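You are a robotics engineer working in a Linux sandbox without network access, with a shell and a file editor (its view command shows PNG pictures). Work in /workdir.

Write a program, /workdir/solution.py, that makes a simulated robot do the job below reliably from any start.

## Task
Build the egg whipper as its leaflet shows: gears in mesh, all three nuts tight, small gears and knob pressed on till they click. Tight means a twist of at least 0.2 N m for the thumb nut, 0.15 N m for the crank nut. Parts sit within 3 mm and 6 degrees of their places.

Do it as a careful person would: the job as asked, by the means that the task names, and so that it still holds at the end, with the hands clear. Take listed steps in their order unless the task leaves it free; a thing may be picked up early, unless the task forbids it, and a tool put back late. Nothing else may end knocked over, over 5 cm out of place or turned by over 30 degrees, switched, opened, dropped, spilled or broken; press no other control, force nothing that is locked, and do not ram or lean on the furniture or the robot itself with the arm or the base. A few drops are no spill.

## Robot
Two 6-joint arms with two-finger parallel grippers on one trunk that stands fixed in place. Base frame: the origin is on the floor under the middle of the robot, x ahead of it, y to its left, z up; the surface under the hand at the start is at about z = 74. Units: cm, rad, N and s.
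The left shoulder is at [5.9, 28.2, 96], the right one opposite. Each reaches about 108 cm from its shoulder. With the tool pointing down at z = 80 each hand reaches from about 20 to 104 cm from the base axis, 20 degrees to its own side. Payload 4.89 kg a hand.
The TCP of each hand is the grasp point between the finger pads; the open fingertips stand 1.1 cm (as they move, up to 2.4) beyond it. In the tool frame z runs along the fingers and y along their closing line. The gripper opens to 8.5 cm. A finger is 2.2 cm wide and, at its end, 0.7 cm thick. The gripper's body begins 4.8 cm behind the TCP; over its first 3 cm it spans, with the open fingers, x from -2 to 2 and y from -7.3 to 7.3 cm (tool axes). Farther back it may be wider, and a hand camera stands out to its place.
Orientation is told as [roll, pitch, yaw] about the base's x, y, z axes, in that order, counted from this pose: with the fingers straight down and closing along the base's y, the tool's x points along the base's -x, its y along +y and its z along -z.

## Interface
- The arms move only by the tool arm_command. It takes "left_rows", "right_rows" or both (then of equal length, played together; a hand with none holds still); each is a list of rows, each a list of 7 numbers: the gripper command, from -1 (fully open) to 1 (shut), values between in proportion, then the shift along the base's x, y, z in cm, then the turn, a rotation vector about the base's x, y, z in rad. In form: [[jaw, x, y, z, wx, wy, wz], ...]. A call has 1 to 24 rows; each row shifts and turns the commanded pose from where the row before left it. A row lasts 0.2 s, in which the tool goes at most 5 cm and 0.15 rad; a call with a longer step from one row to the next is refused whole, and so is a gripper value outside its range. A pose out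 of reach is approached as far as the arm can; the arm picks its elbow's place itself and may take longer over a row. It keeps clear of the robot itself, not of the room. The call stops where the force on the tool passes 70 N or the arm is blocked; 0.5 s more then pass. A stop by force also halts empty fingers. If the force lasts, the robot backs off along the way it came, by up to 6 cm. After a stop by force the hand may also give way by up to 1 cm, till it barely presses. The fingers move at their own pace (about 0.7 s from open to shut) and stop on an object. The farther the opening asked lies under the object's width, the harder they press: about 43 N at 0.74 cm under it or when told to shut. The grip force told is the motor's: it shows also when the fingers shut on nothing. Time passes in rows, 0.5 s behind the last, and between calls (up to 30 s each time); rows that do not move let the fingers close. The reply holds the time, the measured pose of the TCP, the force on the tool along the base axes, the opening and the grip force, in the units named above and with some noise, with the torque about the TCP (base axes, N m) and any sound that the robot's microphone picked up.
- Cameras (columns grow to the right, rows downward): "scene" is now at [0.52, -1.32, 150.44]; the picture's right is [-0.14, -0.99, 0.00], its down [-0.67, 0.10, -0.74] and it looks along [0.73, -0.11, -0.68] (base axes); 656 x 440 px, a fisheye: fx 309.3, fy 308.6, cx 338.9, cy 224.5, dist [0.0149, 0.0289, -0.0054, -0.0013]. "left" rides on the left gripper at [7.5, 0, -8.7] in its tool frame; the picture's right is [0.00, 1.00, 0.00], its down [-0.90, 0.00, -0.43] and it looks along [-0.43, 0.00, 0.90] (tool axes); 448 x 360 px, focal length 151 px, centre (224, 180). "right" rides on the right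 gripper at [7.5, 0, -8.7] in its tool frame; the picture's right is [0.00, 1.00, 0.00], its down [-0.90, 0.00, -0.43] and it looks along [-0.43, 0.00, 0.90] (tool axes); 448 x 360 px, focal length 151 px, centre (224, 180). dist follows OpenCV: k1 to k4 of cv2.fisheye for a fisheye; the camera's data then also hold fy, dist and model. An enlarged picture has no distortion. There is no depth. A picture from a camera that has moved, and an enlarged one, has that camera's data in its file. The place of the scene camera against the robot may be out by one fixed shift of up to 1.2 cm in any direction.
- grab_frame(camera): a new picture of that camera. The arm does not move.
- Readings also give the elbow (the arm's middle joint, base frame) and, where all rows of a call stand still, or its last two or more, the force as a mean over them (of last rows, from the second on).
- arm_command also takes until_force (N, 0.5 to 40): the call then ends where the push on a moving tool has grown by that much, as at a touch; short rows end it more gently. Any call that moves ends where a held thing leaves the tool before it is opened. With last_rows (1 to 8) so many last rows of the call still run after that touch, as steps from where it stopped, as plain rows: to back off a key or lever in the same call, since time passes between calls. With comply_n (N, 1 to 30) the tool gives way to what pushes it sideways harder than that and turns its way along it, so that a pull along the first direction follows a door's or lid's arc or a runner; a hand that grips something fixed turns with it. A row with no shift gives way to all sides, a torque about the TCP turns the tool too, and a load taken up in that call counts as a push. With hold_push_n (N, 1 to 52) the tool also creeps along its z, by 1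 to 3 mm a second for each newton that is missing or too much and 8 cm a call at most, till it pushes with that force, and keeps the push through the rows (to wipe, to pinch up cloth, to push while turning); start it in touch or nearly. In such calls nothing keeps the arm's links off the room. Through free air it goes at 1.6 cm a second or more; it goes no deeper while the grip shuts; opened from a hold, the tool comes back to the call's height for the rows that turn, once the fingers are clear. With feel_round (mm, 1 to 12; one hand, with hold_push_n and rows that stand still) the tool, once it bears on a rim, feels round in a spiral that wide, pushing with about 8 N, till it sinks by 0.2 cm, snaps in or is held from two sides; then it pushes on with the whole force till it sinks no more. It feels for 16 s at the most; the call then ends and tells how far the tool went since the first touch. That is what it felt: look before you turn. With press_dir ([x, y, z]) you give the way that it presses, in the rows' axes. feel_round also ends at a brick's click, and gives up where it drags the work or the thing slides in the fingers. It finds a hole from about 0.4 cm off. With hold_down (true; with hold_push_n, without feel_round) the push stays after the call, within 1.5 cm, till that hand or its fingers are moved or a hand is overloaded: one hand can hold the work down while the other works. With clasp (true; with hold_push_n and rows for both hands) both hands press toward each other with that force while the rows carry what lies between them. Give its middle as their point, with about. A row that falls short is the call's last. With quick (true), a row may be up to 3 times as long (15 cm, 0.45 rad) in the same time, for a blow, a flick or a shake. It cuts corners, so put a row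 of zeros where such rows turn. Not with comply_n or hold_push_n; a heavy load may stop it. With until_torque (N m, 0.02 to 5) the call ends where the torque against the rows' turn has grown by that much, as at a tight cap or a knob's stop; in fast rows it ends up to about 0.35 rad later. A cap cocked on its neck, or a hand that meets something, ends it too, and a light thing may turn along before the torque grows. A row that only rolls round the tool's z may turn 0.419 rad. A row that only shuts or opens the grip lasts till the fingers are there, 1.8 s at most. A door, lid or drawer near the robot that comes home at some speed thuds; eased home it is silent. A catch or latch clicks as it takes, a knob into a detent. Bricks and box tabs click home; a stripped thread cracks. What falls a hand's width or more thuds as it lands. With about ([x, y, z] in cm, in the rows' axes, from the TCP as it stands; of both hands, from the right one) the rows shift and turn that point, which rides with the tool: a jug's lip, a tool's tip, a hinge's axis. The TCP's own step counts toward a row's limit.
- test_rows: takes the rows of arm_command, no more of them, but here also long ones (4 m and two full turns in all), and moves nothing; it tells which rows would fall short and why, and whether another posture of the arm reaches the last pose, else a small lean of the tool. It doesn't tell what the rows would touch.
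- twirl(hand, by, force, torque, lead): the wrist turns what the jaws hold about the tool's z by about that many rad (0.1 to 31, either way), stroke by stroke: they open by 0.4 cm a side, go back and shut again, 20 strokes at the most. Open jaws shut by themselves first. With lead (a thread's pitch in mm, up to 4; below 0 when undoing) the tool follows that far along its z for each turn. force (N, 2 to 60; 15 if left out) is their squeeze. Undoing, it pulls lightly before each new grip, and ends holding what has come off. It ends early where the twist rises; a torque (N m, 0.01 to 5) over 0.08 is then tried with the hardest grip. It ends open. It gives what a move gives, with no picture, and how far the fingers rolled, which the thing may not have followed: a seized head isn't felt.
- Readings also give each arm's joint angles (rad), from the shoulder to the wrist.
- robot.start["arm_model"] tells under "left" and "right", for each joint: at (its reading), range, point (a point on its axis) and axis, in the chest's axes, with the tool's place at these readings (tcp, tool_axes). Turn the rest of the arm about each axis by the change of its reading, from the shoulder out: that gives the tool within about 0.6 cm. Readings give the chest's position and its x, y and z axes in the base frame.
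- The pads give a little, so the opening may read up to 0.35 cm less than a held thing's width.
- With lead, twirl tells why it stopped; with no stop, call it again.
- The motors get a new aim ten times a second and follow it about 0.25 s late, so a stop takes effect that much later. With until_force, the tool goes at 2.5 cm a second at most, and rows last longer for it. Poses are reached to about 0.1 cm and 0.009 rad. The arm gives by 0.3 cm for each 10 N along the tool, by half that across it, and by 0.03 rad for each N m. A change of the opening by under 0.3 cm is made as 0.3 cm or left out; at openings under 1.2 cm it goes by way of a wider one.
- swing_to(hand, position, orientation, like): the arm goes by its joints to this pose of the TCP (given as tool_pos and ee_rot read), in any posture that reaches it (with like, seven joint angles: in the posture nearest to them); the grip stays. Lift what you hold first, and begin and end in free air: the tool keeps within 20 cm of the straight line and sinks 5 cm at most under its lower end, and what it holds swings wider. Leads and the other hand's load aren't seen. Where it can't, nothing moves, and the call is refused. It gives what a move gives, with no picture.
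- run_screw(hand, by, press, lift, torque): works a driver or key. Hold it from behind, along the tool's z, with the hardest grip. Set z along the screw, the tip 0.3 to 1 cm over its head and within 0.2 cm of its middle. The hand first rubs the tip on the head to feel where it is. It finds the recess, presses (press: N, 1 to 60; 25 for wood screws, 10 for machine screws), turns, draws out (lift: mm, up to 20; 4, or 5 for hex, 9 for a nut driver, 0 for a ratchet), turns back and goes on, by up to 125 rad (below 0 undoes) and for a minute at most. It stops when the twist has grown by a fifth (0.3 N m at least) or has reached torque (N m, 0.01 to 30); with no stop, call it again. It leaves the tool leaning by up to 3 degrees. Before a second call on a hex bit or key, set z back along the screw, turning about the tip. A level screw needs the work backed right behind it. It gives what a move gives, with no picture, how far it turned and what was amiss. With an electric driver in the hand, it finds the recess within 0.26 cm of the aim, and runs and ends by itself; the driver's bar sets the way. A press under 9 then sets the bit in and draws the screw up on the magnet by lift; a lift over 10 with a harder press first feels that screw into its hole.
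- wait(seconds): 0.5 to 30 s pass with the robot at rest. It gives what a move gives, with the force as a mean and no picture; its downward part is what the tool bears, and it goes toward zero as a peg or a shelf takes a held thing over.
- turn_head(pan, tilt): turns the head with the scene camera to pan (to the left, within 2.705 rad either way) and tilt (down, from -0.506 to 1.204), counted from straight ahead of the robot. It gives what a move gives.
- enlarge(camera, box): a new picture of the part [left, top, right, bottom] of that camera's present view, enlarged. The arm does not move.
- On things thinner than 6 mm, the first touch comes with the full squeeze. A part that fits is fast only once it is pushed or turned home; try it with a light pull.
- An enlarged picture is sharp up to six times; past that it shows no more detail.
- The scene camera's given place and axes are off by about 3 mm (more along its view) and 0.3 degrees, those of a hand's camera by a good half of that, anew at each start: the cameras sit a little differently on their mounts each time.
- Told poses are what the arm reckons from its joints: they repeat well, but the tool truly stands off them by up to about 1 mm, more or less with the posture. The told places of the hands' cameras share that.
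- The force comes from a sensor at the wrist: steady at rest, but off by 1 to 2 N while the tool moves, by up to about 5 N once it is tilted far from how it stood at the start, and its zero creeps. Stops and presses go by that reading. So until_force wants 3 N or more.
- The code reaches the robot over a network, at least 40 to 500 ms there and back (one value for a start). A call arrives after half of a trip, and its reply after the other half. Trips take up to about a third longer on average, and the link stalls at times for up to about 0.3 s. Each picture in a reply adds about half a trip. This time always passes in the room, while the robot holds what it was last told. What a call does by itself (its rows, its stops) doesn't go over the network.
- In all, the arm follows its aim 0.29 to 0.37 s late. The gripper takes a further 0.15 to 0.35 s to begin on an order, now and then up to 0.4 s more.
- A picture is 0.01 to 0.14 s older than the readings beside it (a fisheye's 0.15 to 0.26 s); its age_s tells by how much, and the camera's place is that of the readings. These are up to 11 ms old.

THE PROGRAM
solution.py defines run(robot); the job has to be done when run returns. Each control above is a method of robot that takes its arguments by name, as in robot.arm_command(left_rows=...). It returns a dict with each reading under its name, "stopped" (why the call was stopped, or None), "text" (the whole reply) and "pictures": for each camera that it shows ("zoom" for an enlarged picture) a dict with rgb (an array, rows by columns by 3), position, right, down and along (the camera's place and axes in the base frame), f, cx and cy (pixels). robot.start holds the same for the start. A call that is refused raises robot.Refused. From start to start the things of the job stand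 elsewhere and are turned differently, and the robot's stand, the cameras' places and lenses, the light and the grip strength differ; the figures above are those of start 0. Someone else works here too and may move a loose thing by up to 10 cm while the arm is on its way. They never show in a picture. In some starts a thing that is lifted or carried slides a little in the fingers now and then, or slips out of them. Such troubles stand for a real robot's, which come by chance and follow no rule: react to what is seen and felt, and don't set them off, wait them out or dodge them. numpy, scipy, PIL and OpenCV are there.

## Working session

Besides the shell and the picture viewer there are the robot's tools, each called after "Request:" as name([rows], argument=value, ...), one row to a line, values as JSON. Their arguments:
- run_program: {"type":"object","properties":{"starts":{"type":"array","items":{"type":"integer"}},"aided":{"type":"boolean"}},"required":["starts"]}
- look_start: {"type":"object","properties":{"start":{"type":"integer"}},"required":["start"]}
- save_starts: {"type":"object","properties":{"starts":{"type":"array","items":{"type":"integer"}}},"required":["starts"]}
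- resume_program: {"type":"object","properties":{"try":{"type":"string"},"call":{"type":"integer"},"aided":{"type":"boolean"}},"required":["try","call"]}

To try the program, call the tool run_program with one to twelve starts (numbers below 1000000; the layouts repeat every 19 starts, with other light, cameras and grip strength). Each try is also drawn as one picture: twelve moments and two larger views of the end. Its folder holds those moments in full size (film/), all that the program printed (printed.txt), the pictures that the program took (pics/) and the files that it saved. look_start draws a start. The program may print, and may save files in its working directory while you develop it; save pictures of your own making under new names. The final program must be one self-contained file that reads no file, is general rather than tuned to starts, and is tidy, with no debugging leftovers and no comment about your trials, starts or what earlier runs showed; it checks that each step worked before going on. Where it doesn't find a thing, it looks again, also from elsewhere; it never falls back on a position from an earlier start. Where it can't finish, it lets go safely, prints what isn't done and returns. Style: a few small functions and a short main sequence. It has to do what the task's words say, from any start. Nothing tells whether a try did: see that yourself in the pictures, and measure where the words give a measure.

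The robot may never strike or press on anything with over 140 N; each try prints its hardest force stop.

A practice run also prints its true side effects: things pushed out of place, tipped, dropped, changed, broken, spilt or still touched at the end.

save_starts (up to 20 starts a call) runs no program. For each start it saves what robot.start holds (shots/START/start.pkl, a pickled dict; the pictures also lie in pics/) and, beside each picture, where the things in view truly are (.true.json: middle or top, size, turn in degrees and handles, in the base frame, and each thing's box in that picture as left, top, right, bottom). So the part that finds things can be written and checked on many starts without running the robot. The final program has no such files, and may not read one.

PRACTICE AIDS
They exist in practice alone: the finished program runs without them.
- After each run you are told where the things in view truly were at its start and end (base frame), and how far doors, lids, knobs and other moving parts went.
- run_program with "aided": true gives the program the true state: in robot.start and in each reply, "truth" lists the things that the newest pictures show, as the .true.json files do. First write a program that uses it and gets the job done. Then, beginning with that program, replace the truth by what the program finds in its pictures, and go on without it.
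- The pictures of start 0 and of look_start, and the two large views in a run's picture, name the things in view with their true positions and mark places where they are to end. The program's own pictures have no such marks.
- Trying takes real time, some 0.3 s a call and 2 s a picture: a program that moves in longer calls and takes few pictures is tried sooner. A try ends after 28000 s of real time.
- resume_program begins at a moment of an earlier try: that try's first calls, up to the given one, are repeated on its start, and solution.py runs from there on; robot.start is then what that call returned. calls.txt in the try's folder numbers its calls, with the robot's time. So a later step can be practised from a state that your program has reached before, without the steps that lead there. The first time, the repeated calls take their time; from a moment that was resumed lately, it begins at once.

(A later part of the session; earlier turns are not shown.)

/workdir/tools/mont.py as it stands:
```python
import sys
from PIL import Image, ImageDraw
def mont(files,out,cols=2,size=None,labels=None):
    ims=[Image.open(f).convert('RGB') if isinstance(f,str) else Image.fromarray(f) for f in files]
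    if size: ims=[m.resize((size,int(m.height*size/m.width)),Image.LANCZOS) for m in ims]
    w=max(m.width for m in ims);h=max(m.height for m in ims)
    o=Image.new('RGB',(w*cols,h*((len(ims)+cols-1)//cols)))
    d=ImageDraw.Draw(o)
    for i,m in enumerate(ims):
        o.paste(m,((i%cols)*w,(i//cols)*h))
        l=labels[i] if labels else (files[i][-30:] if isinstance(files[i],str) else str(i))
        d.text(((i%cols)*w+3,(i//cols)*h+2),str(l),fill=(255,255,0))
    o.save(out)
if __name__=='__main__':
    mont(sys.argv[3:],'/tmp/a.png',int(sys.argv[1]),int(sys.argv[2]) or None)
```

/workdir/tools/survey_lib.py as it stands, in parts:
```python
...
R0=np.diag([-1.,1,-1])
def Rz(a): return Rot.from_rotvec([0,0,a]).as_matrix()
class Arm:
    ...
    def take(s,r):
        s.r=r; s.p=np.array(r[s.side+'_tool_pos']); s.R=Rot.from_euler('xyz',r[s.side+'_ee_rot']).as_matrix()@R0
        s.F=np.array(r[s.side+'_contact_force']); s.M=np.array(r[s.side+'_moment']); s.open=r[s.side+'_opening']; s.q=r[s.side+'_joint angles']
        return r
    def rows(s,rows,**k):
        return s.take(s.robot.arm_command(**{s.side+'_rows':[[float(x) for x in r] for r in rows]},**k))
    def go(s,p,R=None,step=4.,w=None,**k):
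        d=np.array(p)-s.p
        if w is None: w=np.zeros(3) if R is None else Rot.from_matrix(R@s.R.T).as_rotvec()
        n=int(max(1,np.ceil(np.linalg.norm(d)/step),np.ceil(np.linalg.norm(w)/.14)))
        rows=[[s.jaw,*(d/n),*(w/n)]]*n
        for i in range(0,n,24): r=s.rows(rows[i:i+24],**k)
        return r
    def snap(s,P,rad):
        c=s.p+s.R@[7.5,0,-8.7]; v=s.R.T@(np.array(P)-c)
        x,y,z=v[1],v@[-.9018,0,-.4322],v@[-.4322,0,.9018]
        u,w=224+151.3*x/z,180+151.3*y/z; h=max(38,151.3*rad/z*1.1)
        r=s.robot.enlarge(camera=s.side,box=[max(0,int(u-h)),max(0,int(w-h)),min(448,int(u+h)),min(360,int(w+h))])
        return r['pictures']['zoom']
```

Request:
run_program(starts=[0])

```text
start 0: the program ran to its end; ended at 310 s after 226 calls; force stops 1, the hardest at 75 N; side effects: none; picture: runs/004_start0/film.png
truly, at the start (base frame, cm): whipper base middle [50.4, -4.7, 81.2], turned 104.0 degrees; whipper bowl middle [57.3, -26.9, 77.8], turned -71.0 degrees; gear deck middle [47.9, 19.6, 76.2], turned -4.0 degrees; bridge plate middle [70.0, 17.7, 75.8], turned -100.0 degrees; beater middle [85.7, -41.4, 78.2], turned 165.0 degrees; beater middle [63.9, -39.7, 78.2], turned 174.0 degrees; large gear middle [71.4, -10.2, 78.5], turned 31.0 degrees; spacer sleeve middle [60.8, 35.2, 75.3], turned -49.0 degrees; spacer sleeve middle [45.0, 30.0, 75.3], turned -47.0 degrees; crank arm middle [71.3, 0.9, 75.2], turned -61.0 degrees; funnel middle [95.5, -29.4, 77.3], turned -68.0 degrees; yolk strainer middle [82.7, -34.4, 74.9], turned 80.0 degrees; small gear middle [38.3, -26.9, 74.8], turned -76.0 degrees; small gear middle [42.5, -35.1, 74.8], turned 21.0 degrees; thumb nut middle [79.0, 27.4, 74.8], turned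 -52.0 degrees; thumb nut middle [42.3, 40.8, 74.8], turned 52.0 degrees
truly, at the end (base frame, cm): whipper base middle [50.4, -4.7, 81.2], turned 104.0 degrees; whipper bowl middle [57.3, -26.9, 77.8], turned -71.0 degrees; gear deck middle [47.9, 19.6, 76.2], turned -4.0 degrees; bridge plate middle [70.0, 17.7, 75.8], turned -100.0 degrees; beater middle [85.7, -41.4, 78.2], turned 165.0 degrees; beater middle [63.9, -39.7, 78.2], turned 174.0 degrees; large gear middle [71.4, -10.2, 78.5], turned 31.0 degrees; spacer sleeve middle [60.8, 35.2, 75.3], turned -49.0 degrees; spacer sleeve middle [45.0, 30.0, 75.3], turned -47.0 degrees; crank arm middle [71.3, 0.9, 75.2], turned -61.0 degrees; funnel middle [95.5, -29.4, 77.3], turned -68.0 degrees; yolk strainer middle [82.7, -34.4, 74.9], turned 80.0 degrees; small gear middle [38.3, -26.9, 74.8], turned -76.0 degrees; small gear middle [42.5, -35.1, 74.8], turned 21.0 degrees; thumb nut middle [79.0, 27.4, 74.8], turned -52.0 degrees; thumb nut middle [42.3, 40.8, 74.8], turned 52.0 degrees
 measured one 1.22
crank 0 [-0.05  0.    0.1 ] [ 0.004 -0.    -0.003] [ 0.3 -0.5  0.1] None 0.49
crank 1 [-0.01 -0.05 -0.02] [ 0.002 -0.003 -0.004] [ 0.1 -0.6  0.3] None 0.77
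crank 2 [-0.08 -0.01  0.04] [-0.004   0.0049 -0.004 ] [ 0.4 -0.4  1.1] None 1.06
crank 3 [-0.04 -0.01  0.02] [ 0.0011  0.0028 -0.006 ] [ 0.  -0.7  0.3] None 0.53
base 0 [-0.05 -0.02 -0.07] [0.    0.002 0.   ] [ 0.4 -0.2 -0.3] None 0.43
base 1 [0.02 0.   0.05] [-0.002 -0.002  0.002] [ 0.1 -1.  -0.6] None 0.43
base 2 [-0.01 -0.04 -0.05] [-0.0007  0.0019  0.001 ] [ 0.8 -1.  -0.3] None 0.67
base 3 [ 0.01  0.1  -0.01] [ 0.0017 -0.0039 -0.006 ] [ 0.5 -0.8  0.5] None 1.01
sgear 0 [-0.07 -0.05  0.03] [0.    0.003 0.   ] [-0.2  0.5 -0.5] None 0.82
sgear 1 [0.01 0.   0.11] [0.    0.005 0.   ] [0.2 0.1 0.6] None 1.14
sgear 2 [-0.08 -0.05  0.08] [ 0.0054  0.     -0.001 ] [-0.1  0.7  0.5] None 0.79
sgear 3 [-0.09  0.05  0.06] [0.0047 0.0018 0.003 ] [0.3 0.6 0.4] None 0.72
bowl 0 [-0.05  0.07 -0.06] [ 0.003 -0.005  0.003] [-0.1  0.8  0.1] None 1.16
bowl 1 [-0.04  0.01  0.05] [0.005 0.002 0.003] [ 0.3  1.  -0.1] None 0.54
bowl 2 [-0.11  0.05 -0.04] [-0.003  -0.0021 -0.001 ] [0.3 0.7 0.5] None 0.82
bowl 3 [-0.05 -0.03  0.02] [-0.0037 -0.0014 -0.001 ] [0.3 0.3 0. ] None 0.53
lgear 0 [-0.01  0.02  0.13] [-0.002  0.    -0.005] [0.6 0.9 0.3] None 0.46
lgear 1 [ 0.01 -0.01  0.05] [-0.    -0.005 -0.005] [ 0.   0.8 -0.3] None 0.58
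lgear 2 [-0.02  0.    0.1 ] [-0.0007 -0.0019 -0.001 ] [0.2 0.5 0.2] None 0.51
lgear 3 [0.04 0.01 0.12] [0.0019 0.0007 0.003 ] [-0.2  0.1 -0.3] None 0.97
beater 0 [ 0.07  0.1  -0.01] [-0.    -0.002 -0.002] [0.1 0.1 0.3] None 0.72
beater 1 [0.01 0.04 0.01] [-0.007  0.002 -0.004] [ 0.2  0.9 -0.1] None 1.12
beater 2 [ 0.02 -0.03  0.02] [-0.0011  0.0026  0.003 ] [-0.3  0.9  0.3] None 0.67
beater 3 [-0.06 -0.01  0.01] [-0.0035  0.0008 -0.001 ] [0.5 0.9 0.5] None 0.75
strainer 0 [ 0.05 -0.05  0.  ] [ 0.009  0.004 -0.   ] [0.  0.4 0.7] None 1.32
strainer 1 [0.03 0.06 0.01] [0.    0.002 0.   ] [0.1 0.7 0.4] None 0.82
strainer 2 [-0.03  0.04 -0.01] [ 0.0054 -0.0053 -0.001 ] [-0.2  0.6  0.4] None 0.86
strainer 3 [-0.14  0.09  0.04] [ 0.0028  0.0011 -0.003 ] [0.1 0.5 0.1] None 1.38
funnel 0 [-1.11 -0.23  2.7 ] [-0.0022 -0.0069 -0.065 ] [ 0.1  0.6 -0.2] None 0.94
funnel 1 [ 0.02 -0.02  0.13] [ 0.     0.    -0.002] [-0.1  0.8 -0.2] None 0.68
funnel 2 [-0.08 -0.04 -0.05] [-0.0066  0.0079 -0.003 ] [0.3 0.6 0.1] None 0.71
funnel 3 [ 0.04 -0.    0.02] [0.    0.    0.003] [ 0.6  0.4 -0.4] None 0.85
```

```bash
cd /workdir; cat runs/004*/printed.txt | head -60
```

```text
time: 4.4
left_tool_pos: [55.46, 19.61, 87.54]
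left_ee_rot: [0.0, 0.002, 0.0]
left_contact_force: [-0.2, -0.6, 0.3]
left_moment: [0.09, -0.02, 0.0]
left_opening: 8.51
left_gripper_force: 0.0
left_joint angles: [0.175, 0.295, 0.0, 1.963, 2.258, 1.571, 0.176]
left_elbow: [18.11, 39.1, 136.69]
right_tool_pos: [53.8, -27.48, 107.9]
right_ee_rot: [0.0, -0.002, 0.0]
right_contact_force: [-0.1, -0.3, 0.6]
right_moment: [0.06, -0.03, 0.02]
right_opening: 8.51
right_gripper_force: 0.1
right_joint angles: [0.023, -0.014, 0.0, 1.749, 1.737, 1.571, 0.023]
right_elbow: [5.39, -41.3, 138.5]
left joints allow a turn about the tool's z of: [3.142, -2.793]
chest position: [-0.01, -0.0, 96.0]
chest axes: [[1.0, 0.0, 0.0001], [0.0, 1.0, 0.0], [-0.0001, 0.0, 1.0]]
head pan, tilt: [-0.145, 0.742] ['stopped', 'text', 'time', 'left_tool_pos', 'left_ee_rot', 'left_contact_force', 'left_moment', 'left_opening', 'left_gripper_force', 'left_joint angles', 'left_elbow', 'right_tool_pos', 'right_ee_rot', 'right_contact_force', 'right_moment', 'right_opening', 'right_gripper_force', 'right_joint angles', 'right_elbow', "left joints allow a turn about the tool's z of", 'chest position', 'chest axes', 'head pan, tilt', 'pictures'] []
deck 0 [0.06 0.01 0.04] [0.    0.002 0.   ] [-0.2 -0.6  0.3] None 0.48
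0.4383687973022461 (360, 448, 3)
deck 1 [-0.05  0.04  0.08] [0.    0.005 0.   ] [0. 0. 0.] None 0.47
0.39196014404296875 (360, 448, 3)
deck 2 [-0.07 -0.    0.03] [ 0.0074 -0.0025  0.001 ] [ 0.2 -0.4  0.6] None 0.78
0.33272385597229004 (360, 448, 3)
deck 3 [-0.01  0.01  0.02] [0.0045 0.0004 0.001 ] [ 0.2 -0.3  0.3] None 0.81
0.35259509086608887 (360, 448, 3)
bridge 0 [-0.07  0.08 -0.02] [-0.004 -0.002  0.002] [-0.2 -0.3  0.3] None 0.81
bridge 1 [ 0.1  -0.02  0.  ] [-0.003 -0.     0.002] [ 0.  -0.7  0.4] None 0.47
bridge 2 [-0.05  0.02  0.04] [0.0021 0.003  0.004 ] [ 0.4 -0.6  0.6] None 0.45
bridge 3 [0.02 0.03 0.11] [-0.0039 -0.0017 -0.006 ] [0.1 0.3 0.2] None 0.8
sleeve 0 [ 0.04 -0.05  0.  ] [ 0.004  0.005 -0.004] [ 0.1 -0.5  0.7] None 0.88
sleeve 1 [-0.06 -0.05  0.08] [ 0.005  0.007 -0.005] [ 0.3 -0.2  0.7] None 0.62
sleeve 2 [ 0.01 -0.04 -0.02] [-0.0007  0.0019  0.001 ] [ 0.3 -0.2  0.6] None 0.59
sleeve 3 [-0.02 -0.01  0.03] [ 0.0019 -0.0007 -0.003 ] [ 0.7 -0.5  0.2] None 1.01
nut 0 [0.03 0.03 0.04] [ 0.004 -0.    -0.004] [-0.1 -0.5  0.3] None 0.89
nut 1 [-0.03 -0.02  0.04] [-0.005  0.007 -0.005] [-0.2 -0.1  0. ] None 0.56
nut 2 [-0.03 -0.05 -0.01] [ 0.0011 -0.0028  0.008 ] [ 0.1 -0.5  0.1] None 0.55
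nut 3 [-0.05 -0.05  0.08] [-0.0065  0.0025 -0.001 ] [ 0.4 -0.8  1.1] None 0.97
knob 0 [-0.13  0.05 -0.03] [-0.007 -0.005  0.005] [ 0.1 -0.8  0.5] None 0.98
knob 1 [ 0.02 -0.03  0.  ] [-0.005  0.005  0.004] [ 0.5 -0.1  0.4] None 0.69
knob 2 [-0.05 -0.05  0.03] [ 0.0046 -0.0036  0.002 ] [ 0.5 -0.7  0.6] None 0.61
knob 3 [ 0.01 -0.01  0.08] [-0.0065  0.0025  0.001 ] [ 0.4 -0.7  0.3] None 0.97
cnut 0 [-0.44 -0.7   2.11] [-0.0493 -0.0172 -0.0334] [-26.6  -9.2  39.4] None 0.66
cnut 1 [-0.02 -0.02  0.03] [-0.     0.002  0.006] [-0.2 -0.7  0.3] None 0.65
cnut 2 [-0.02 -0.05 -0.01] [ 0.0057 -0.001  -0.002 ] [ 0.2 -1.1  0.9] None 1.02
cnut 3 [ 0.25 -0.11  4.97] [-0.0263 -0.1003 -0.0036] [-4.3  0.2  4. ] stopped in row 3 (left hand): the force on the tool passed its limit at 75 N (the readings are from after the stop); the commanded pose is now the measured one 1.22
crank 0 [-0.05  0.    0.1 ] [ 0.004 -0.    -0.003] [ 0.3 -0.5  0.1] None 0.49
crank 1 [-0.01 -0.05 -0.02] [ 0.002 -0.003 -0.004] [ 0.1 -0.6  0.3] None 0.77
crank 2 [-0.08 -0.01  0.04] [-0.004   0.0049 -0.004 ] [ 0.4 -0.4  1.1] None 1.06
crank 3 [-0.04 -0.01  0.02] [ 0.0011  0.0028 -0.006 ] [ 0.  -0.7  0.3] None 0.53
base 0 [-0.05 -0.02 -0.07] [0.    0.002 0.   ] [ 0.4 -0.2 -0.3] None 0.43
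base 1 [0.02 0.   0.05] [-0.002 -0.002  0.002] [ 0.1 -1.  -0.6] None 0.43
base 2 [-0.01 -0.04 -0.05] [-0.0007  0.0019  0.001 ] [ 0.8 -1.  -0.3] None 0.67
base 3 [ 0.01  0.1  -0.01] [ 0.0017 -0.0039 -0.006 ] [ 0.5 -0.8  0.5] None 1.01
sgear 0 [-0.07 -0.05  0.03] [0.    0.003 0.   ] [-0.2  0.5 -0.5] None 0.82
sgear 1 [0.01 0.   0.11] [0.    0.005 0.   ] [0.2 0.1 0.6] None 1.14
sgear 2 [-0.08 -0.05  0.08] [ 0.0054  0.     -0.001 ] [-0.1  0.7  0.5] None 0.79
```

```bash
cd /workdir; python3 - <<'E'
import sys,pickle; sys.path.insert(0,'tools')
from mont import mont
d=pickle.load(open('runs/004_start0/sv.pkl','rb'))
def m(names,out):
    ks=[(n,i) for n in names for i in range(4)]
    mont([d[k]['rgb'] for k in ks],out,4,labels=[f"{k} f={d[k]['f']}" for k in ks])
m(['deck','bridge','base','crank'],'/tmp/a.png')
m(['sleeve','nut','knob','cnut'],'/tmp/b.png')
m(['sgear','lgear','beater'],'/tmp/c.png')
m(['bowl','strainer','funnel'],'/tmp/d.png')
E
```

```text
(no output)
```

View /tmp/a.png

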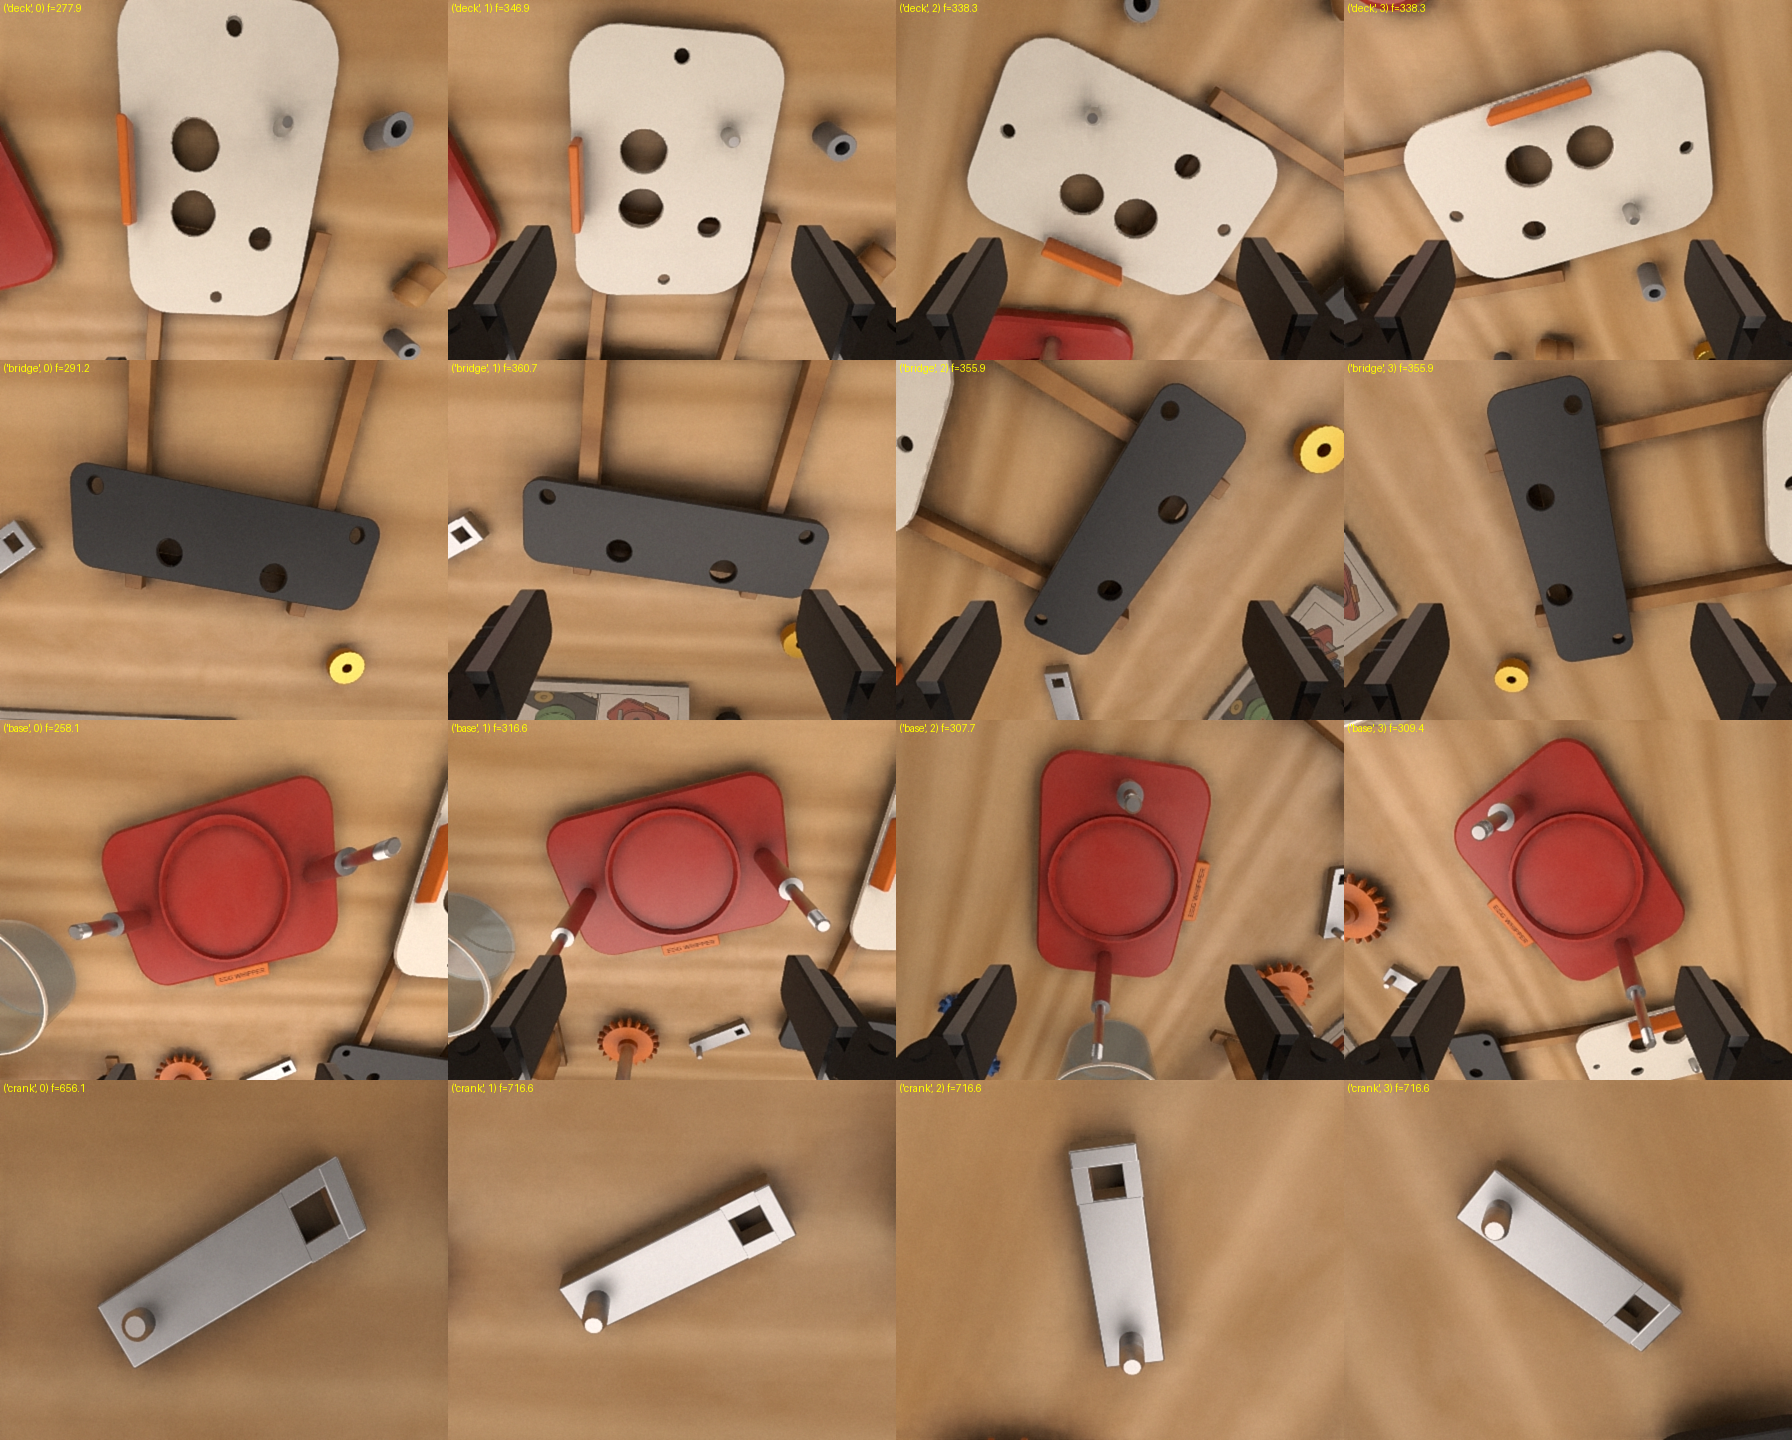

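View /tmp/b.png

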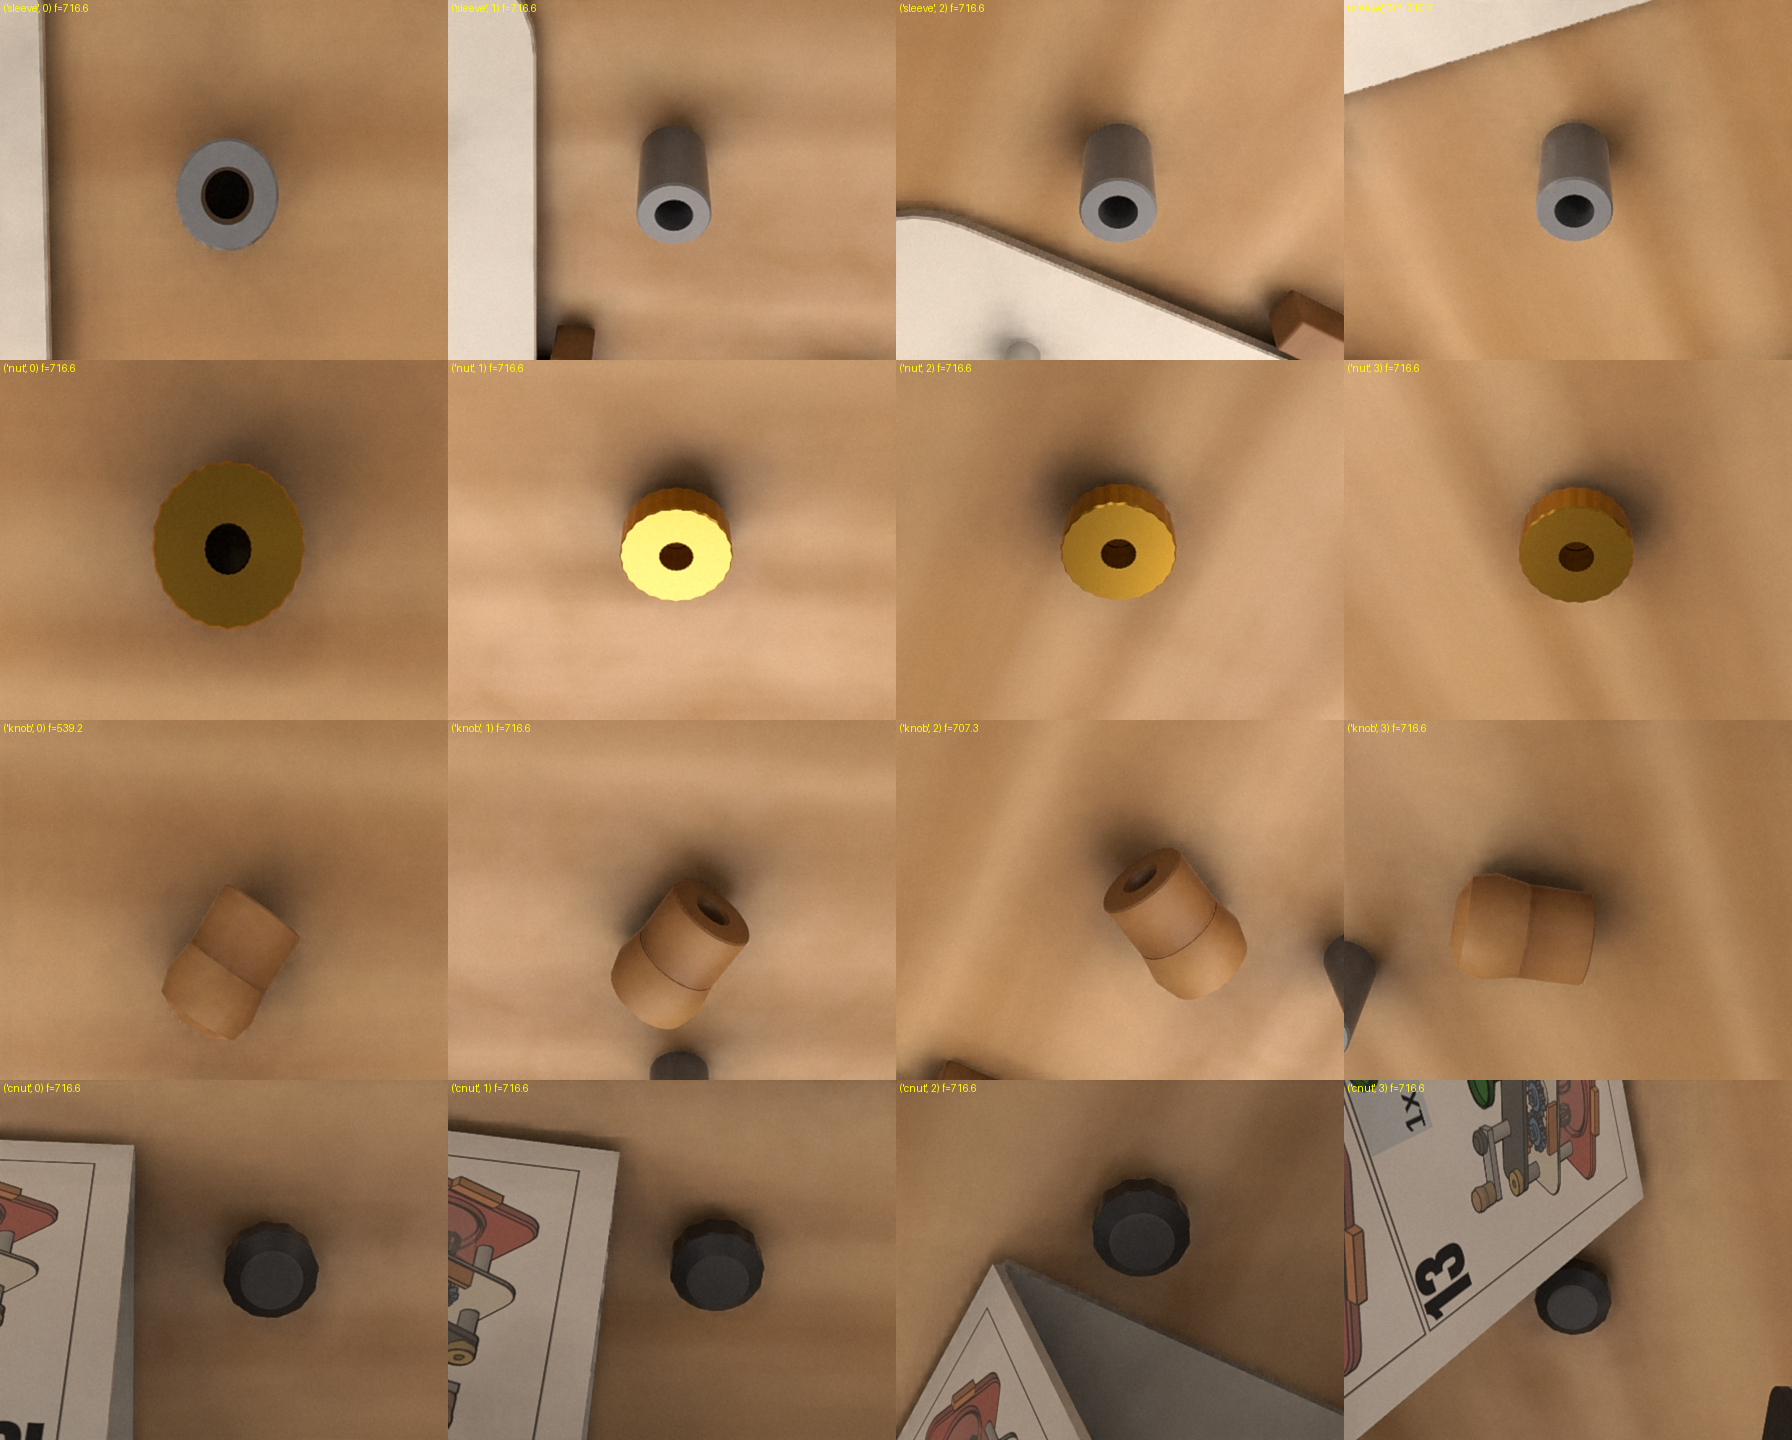

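View /tmp/c.png

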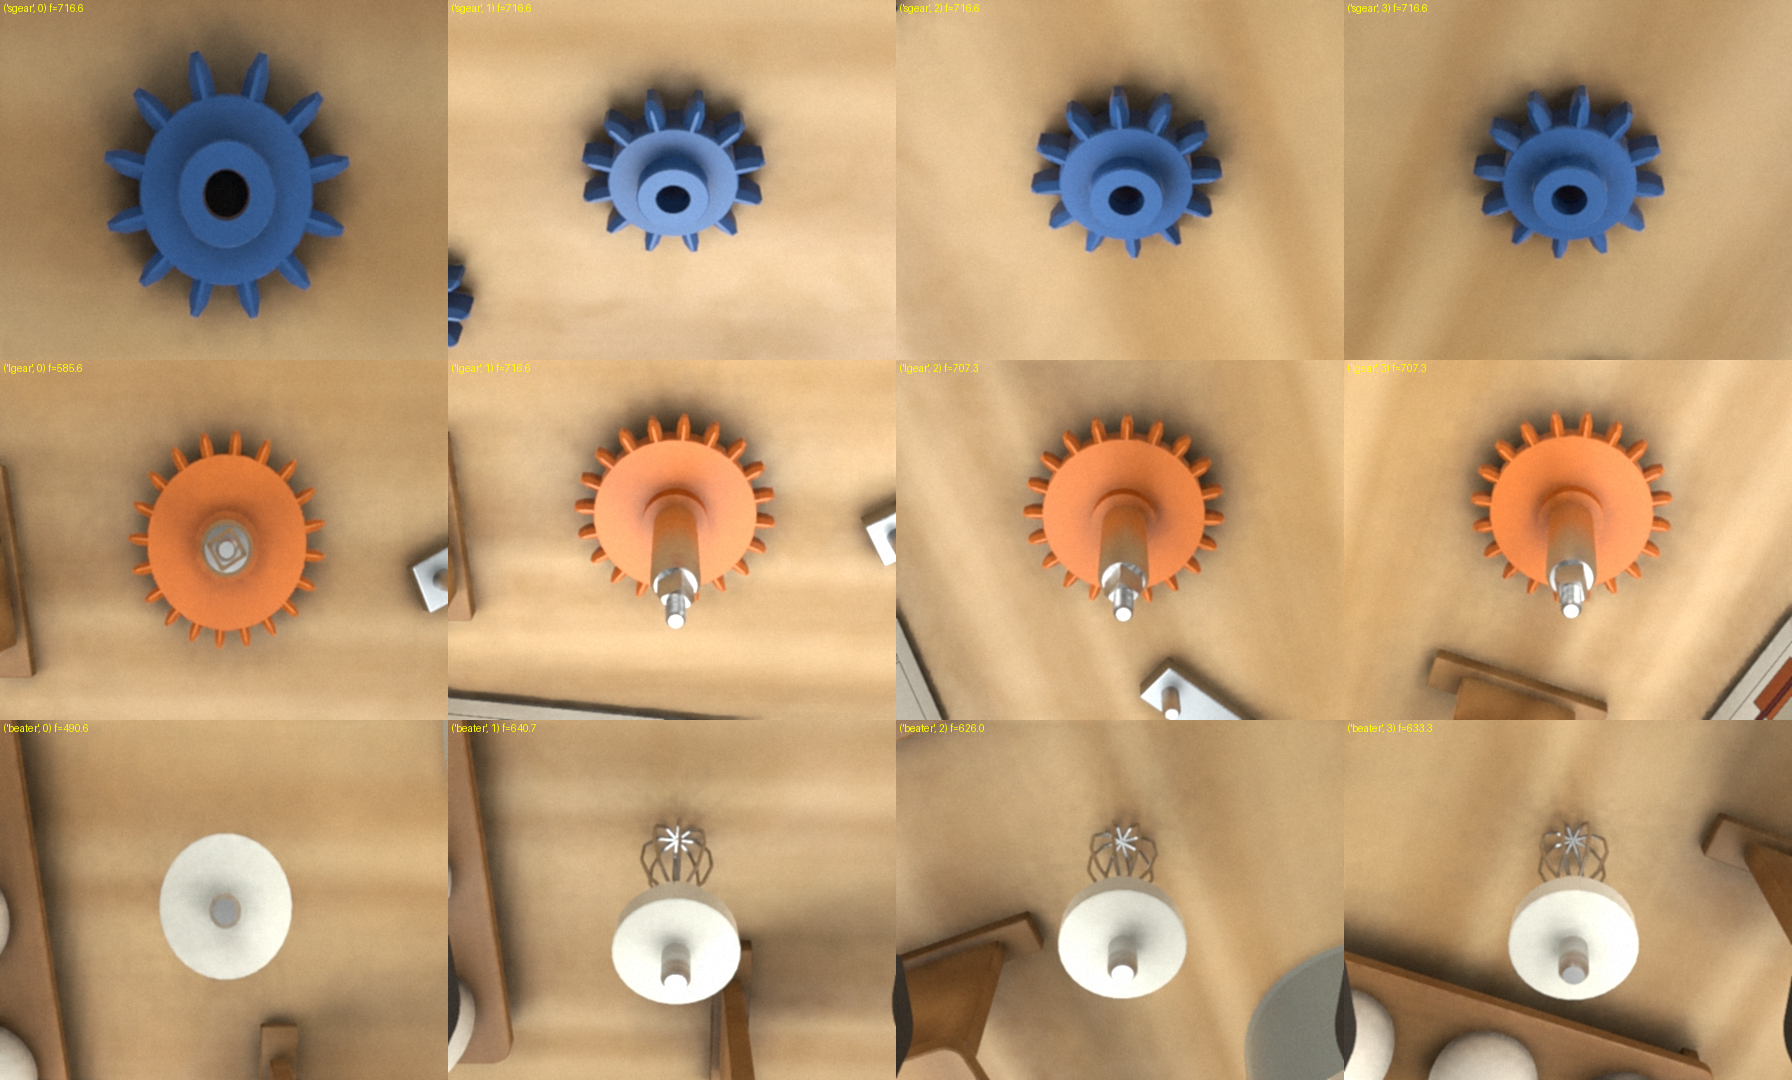

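View /tmp/d.png

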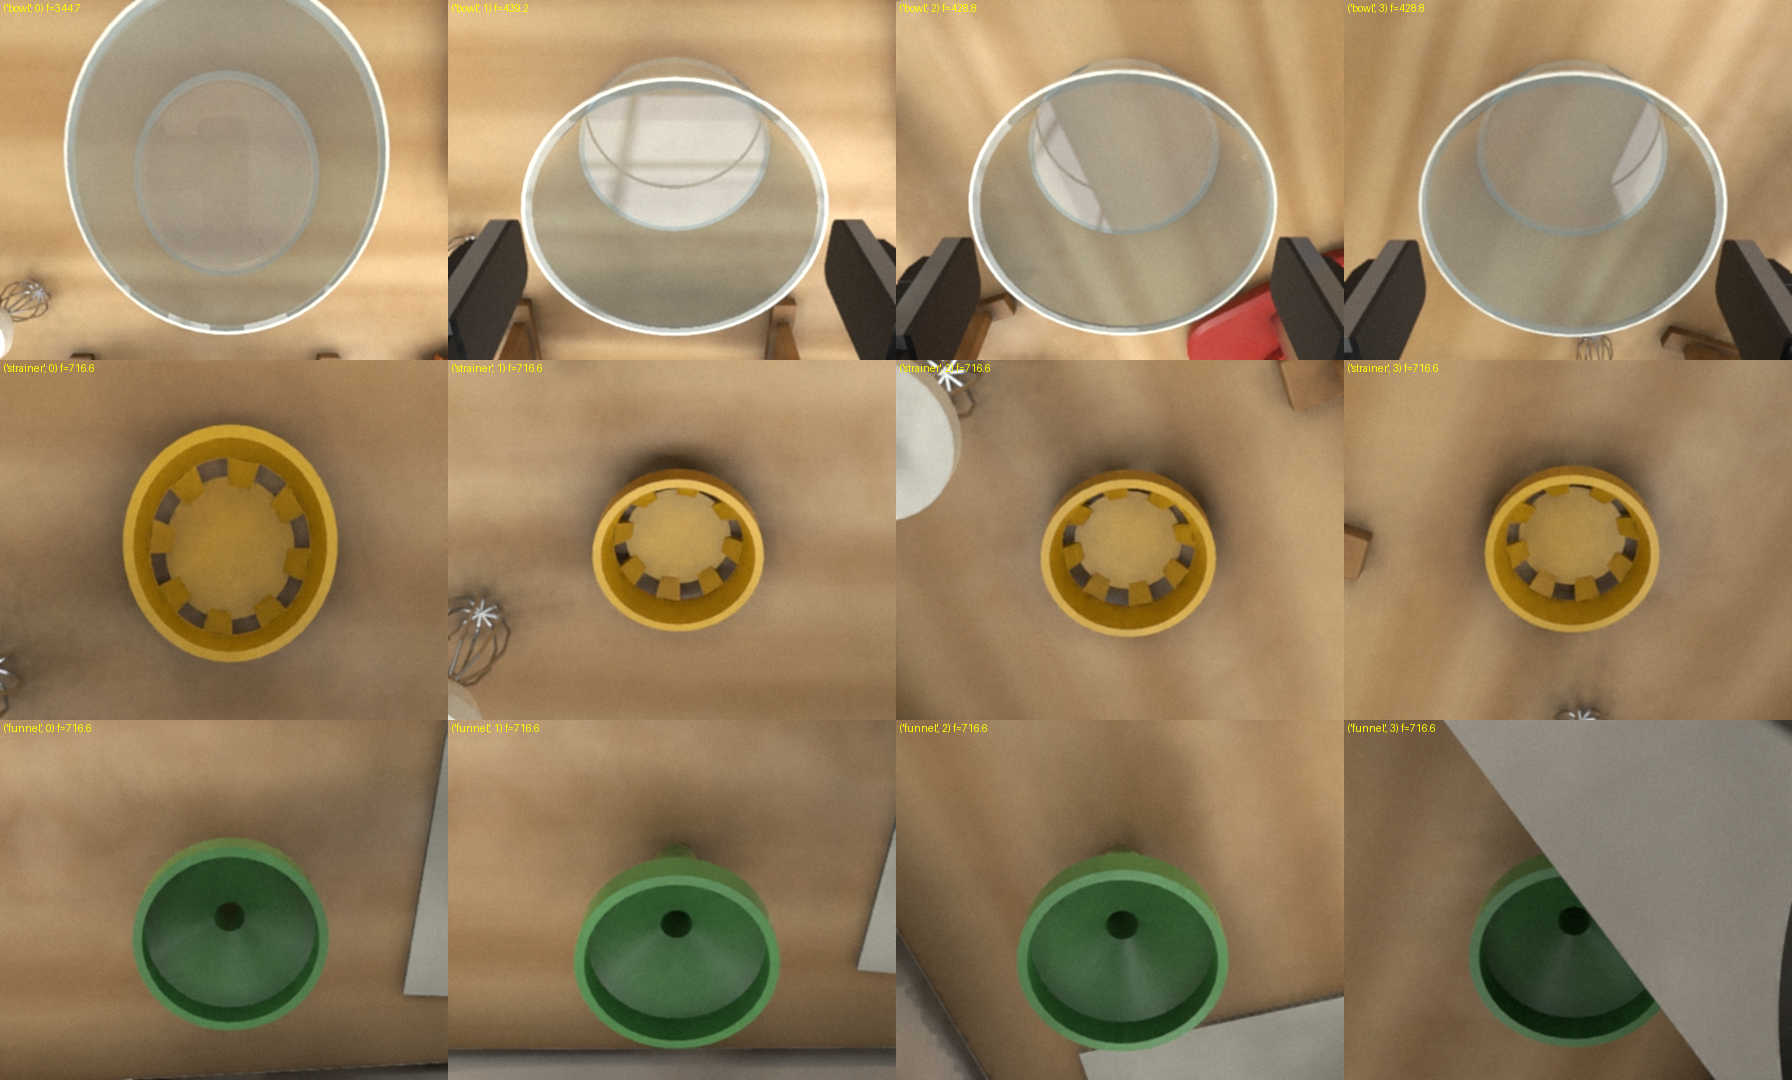

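```bash
cd /workdir
cat > tools/s2.py <<'E'
def run(robot):
    L,R=Arm(robot,'left'),Arm(robot,'right')
    out={}
    a=L
    T=np.array([52,33,92.])
    a.go(T,R0)
    def rep(s): print(s,np.round(a.p-T,2),np.round(Rot.from_matrix(a.R@R0.T).as_rotvec(),4),a.F,a.M,a.r['time'])
    rep('first')
    for i in range(3):
        a.rows([[-1,0,0,0,0,0,0]]*2); rep('still')
    a.take(robot.wait(seconds=3));rep('wait')
    for i in range(4):
        a.go(T,R0); rep('corr')
    for ax in range(6):
        for i in range(8):
            r=[-1,0,0,0,0,0,0]; r[ax+1]=(0.03 if ax<3 else .002)*(1 if i<4 else -1)
            a.rows([r]); rep('step%d'%ax)
    for i in range(3):
        a.rows([[-1,0,0,3,0,0,0]]);a.rows([[-1,0,0,-3,0,0,0]]); rep('updown')
    for i in range(2):
        a.rows([[-1,3,0,0,0,0,0]]);a.rows([[-1,-3,0,0,0,0,0]]); rep('x')
        a.rows([[-1,-3,0,0,0,0,0]]);a.rows([[-1,3,0,0,0,0,0]]); rep('-x')
    # finger lengths by touch on bare table
    a.go([32,28,85],R0)
    for jaw in (-1,-.5,0,.4,.7,1):
        a.jaw=jaw; a.rows([[jaw,0,0,0,0,0,0]]); a.go([32,28,77.2],R0); a.rows([[jaw,0,0,0,0,0,0]]*3); F0=a.F
        pic=robot.grab_frame(camera='left')['pictures']['left']; out['jaw',jaw]=pic
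        r=a.rows([[jaw,0,0,-.1,0,0,0]]*24,until_force=3)
        print('touch',jaw,a.open,a.p,a.F-F0,r['stopped'])
        for i in range(2):
            a.rows([[jaw,0,0,-.1,0,0,0]]+[[jaw,0,0,0,0,0,0]]*3); print('   ',a.p,a.F-F0)
        a.go([32,28,80],R0)
    a.jaw=-1
    # gripper seen from the head camera
    a.go([45,28,100],R0); a.go([45,10,105],R0)
    robot.turn_head(pan=0.1,tilt=.7)
    def zs(P,h):
        c=robot.grab_frame(camera='scene')['pictures']['scene']; v=np.array(P)-c['position']
        x,y,z=v@c['right'],v@c['down'],v@c['along']; r=np.hypot(x,y); th=np.arctan2(r,z)
        u,w=c['cx']+c['f']*th*x/r,c['cy']+c['f']*th*y/r
        p=robot.enlarge(camera='scene',box=[int(u-h),int(w-h),int(u+h),int(w+h)])['pictures']['zoom']; p['p']=a.p;p['R']=a.R;p['open']=a.open; return p
    tilt=Rot.from_rotvec([0,.7,0]).as_matrix()
    for i,(yaw,jaw) in enumerate([(0,-1),(0,.4),(1.57,.4)]):
        a.jaw=jaw; a.go([50,10,108],Rot.from_rotvec([0,.7,0]).as_matrix()@Rz(yaw)@R0); a.rows([[jaw,0,0,0,0,0,0]]*4)
        out['grip',i]=zs(a.p-a.R[:,2]*8,70)
    a.jaw=-1
    a.go([45,35,105],R0)
    # side views
    a=R
    for name,P,rad,yaw,d in [('beater',[63.9,-39.7,78.5],5,0,14),('funnel',[95.5,-29.4,77.5],4,.3,14),('lgear',[71.4,-10.2,79],5,1.2,9),('post',[52.4,-12.8,85],5,.6,9)]:
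        pitch=-.7
        Rm=Rz(yaw)@Rot.from_rotvec([0,pitch,0]).as_matrix()@R0
        tp=np.array(P)+Rz(yaw)@[-d,0,8]
        a.go([a.p[0],a.p[1],100]); a.go([tp[0],tp[1],100],Rm); r=a.go(tp,Rm); print(name,a.p,r['stopped'])
        pic=a.snap(P,rad); pic['p']=a.p; pic['R']=a.R; out[name,4]=pic
    a.go([a.p[0],a.p[1],102]);a.go([45,-45,105],R0)
    robot.turn_head(pan=0,tilt=.8)
    out['scene',0]=robot.grab_frame(camera='scene')['pictures']['scene']
    out['leaf',0]=zs([90,0,86],75)
    out['rack',0]=zs([75,-35,78],50)
    a=L
    a.go([70,35,105],Rz(-1.0)@R0); p=robot.grab_frame(camera='left')['pictures']['left']; out['leaf',1]=p
    pickle.dump(out,open('sv.pkl','wb'))
E
cat tools/survey_lib.py tools/s2.py > solution.py
```

```text
(no output)
```

Request:
run_program(starts=[0])

```text
start 0: the program ran to its end; ended at 199 s after 162 calls; force stops 0; side effects: none; picture: runs/005_start0/film.png
truly, at the start (base frame, cm): whipper base middle [50.4, -4.7, 81.2], turned 104.0 degrees; whipper bowl middle [57.3, -26.9, 77.8], turned -71.0 degrees; gear deck middle [47.9, 19.6, 76.2], turned -4.0 degrees; bridge plate middle [70.0, 17.7, 75.8], turned -100.0 degrees; beater middle [85.7, -41.4, 78.2], turned 165.0 degrees; beater middle [63.9, -39.7, 78.2], turned 174.0 degrees; large gear middle [71.4, -10.2, 78.5], turned 31.0 degrees; spacer sleeve middle [60.8, 35.2, 75.3], turned -49.0 degrees; spacer sleeve middle [45.0, 30.0, 75.3], turned -47.0 degrees; crank arm middle [71.3, 0.9, 75.2], turned -61.0 degrees; funnel middle [95.5, -29.4, 77.3], turned -68.0 degrees; yolk strainer middle [82.7, -34.4, 74.9], turned 80.0 degrees; small gear middle [38.3, -26.9, 74.8], turned -76.0 degrees; small gear middle [42.5, -35.1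, 74.8], turned 21.0 degrees; thumb nut middle [79.0, 27.4, 74.8], turned -52.0 degrees; thumb nut middle [42.3, 40.8, 74.8], turned 52.0 degrees
truly, at the end (base frame, cm): whipper base middle [50.4, -4.7, 81.2], turned 104.0 degrees; whipper bowl middle [57.3, -26.9, 77.8], turned -71.0 degrees; gear deck middle [47.9, 19.6, 76.2], turned -4.0 degrees; bridge plate middle [70.0, 17.7, 75.8], turned -100.0 degrees; beater middle [85.7, -41.4, 78.2], turned 165.0 degrees; beater middle [63.9, -39.7, 78.2], turned 174.0 degrees; large gear middle [71.4, -10.2, 78.5], turned 31.0 degrees; spacer sleeve middle [60.8, 35.2, 75.3], turned -49.0 degrees; spacer sleeve middle [45.0, 30.0, 75.3], turned -47.0 degrees; crank arm middle [71.3, 0.9, 75.2], turned -61.0 degrees; funnel middle [95.5, -29.4, 77.3], turned -68.0 degrees; yolk strainer middle [82.7, -34.4, 74.9], turned 80.0 degrees; small gear middle [38.3, -26.9, 74.8], turned -76.0 degrees; small gear middle [42.5, -35.1, 74.8], turned 21.0 degrees; thumb nut middle [79.0, 27.4, 74.8], turned -52.0 degrees; thumb nut middle [42.3, 40.8, 74.8], turned 52.0 degrees
59.4
updown [0.01 0.05 0.04] [0.    0.001 0.   ] [ 0.  -0.2  0.7] [0.01 0.01 0.01] 61.4
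updown [-0.01  0.04  0.04] [0.    0.001 0.   ] [-0.4 -0.4  0.3] [ 0.05 -0.06  0.  ] 63.3
updown [ 0.02  0.06 -0.05] [0.    0.001 0.   ] [ 0.5 -0.4  1.2] [0.05 0.07 0.  ] 65.3
x [0.06 0.05 0.03] [ 0.    -0.002  0.   ] [ 0.2 -0.4  0.6] [0.06 0.03 0.  ] 67.3
-x [0.   0.04 0.02] [0.    0.001 0.   ] [-0.6 -0.5  0.3] [ 0.05 -0.1   0.  ] 69.3
x [ 0.    0.05 -0.02] [ 0.    -0.002  0.   ] [-0.3 -0.4  0.1] [ 0.07 -0.04  0.  ] 71.2
-x [0.   0.02 0.  ] [0.    0.001 0.   ] [ 0.5 -0.2  0.3] [ 0.01  0.06 -0.01] 73.1
touch -1 8.51 [32.05 27.95 75.08] [ 0.2 -0.1  0.9] stopped in row 24 (left hand): the force on the tool changed by as much as was asked; the commanded pose now lies on the row's line, as far along as the tool got
    [32.05 27.94 75.07] [-0.3  0.5  4.3]
    [32.05 27.94 75.07] [-1.2 -0.3  7.7]
touch -0.5 6.44 [32.   28.05 75.78] [ 0.6  0.8 -0.1] stopped in row 17 (left hand): the force on the tool changed by as much as was asked; the commanded pose now lies on the row's line, as far along as the tool got
    [31.99 28.05 75.78] [0.  0.9 2.9]
    [31.99 28.05 75.77] [-0.6  0.9  6.1]
touch 0 4.23 [32.04 28.03 76.22] [-0.3 -0.2 -0.9] stopped in row 13 (left hand): the force on the tool changed by as much as was asked; the commanded pose now lies on the row's line, as far along as the tool got
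    [32.05 28.02 76.22] [-0.6  0.3  1.8]
    [32.05 28.02 76.22] [-1.8  0.3  5.6]
touch 0.4 2.52 [32.04 27.99 76.4 ] [ 0.5 -0.7  1.7] stopped in row 11 (left hand): the force on the tool changed by as much as was asked; the commanded pose now lies on the row's line, as far along as the tool got
    [32.05 27.99 76.4 ] [-0.1 -0.2  3.9]
    [32.05 27.99 76.4 ] [-0.6 -0.3  7.7]
touch 0.7 1.23 [31.96 28.01 76.44] [-0.2  0.2  0.3] stopped in row 10 (left hand): the force on the tool changed by as much as was asked; the commanded pose now lies on the row's line, as far along as the tool got
    [31.96 28.01 76.42] [-0.7  0.6  2.1]
    [31.96 28.01 76.42] [-1.2  0.6  6.6]
touch 1 0.0 [32.03 27.99 76.39] [-1.6  0.7 -0.4] stopped in row 11 (left hand): the force on the tool changed by as much as was asked; the commanded pose now lies on the row's line, as far along as the tool got
    [32.03 27.98 76.38] [-1.8  0.7  3.2]
    [32.03 27.98 76.38] [-2.3  0.7  6.6]
beater [ 49.89 -39.66  86.51] None
funnel [ 82.12 -33.55  85.49] None
lgear [ 68.04 -18.55  86.95] None
post [ 44.92 -17.87  93.18] None
```

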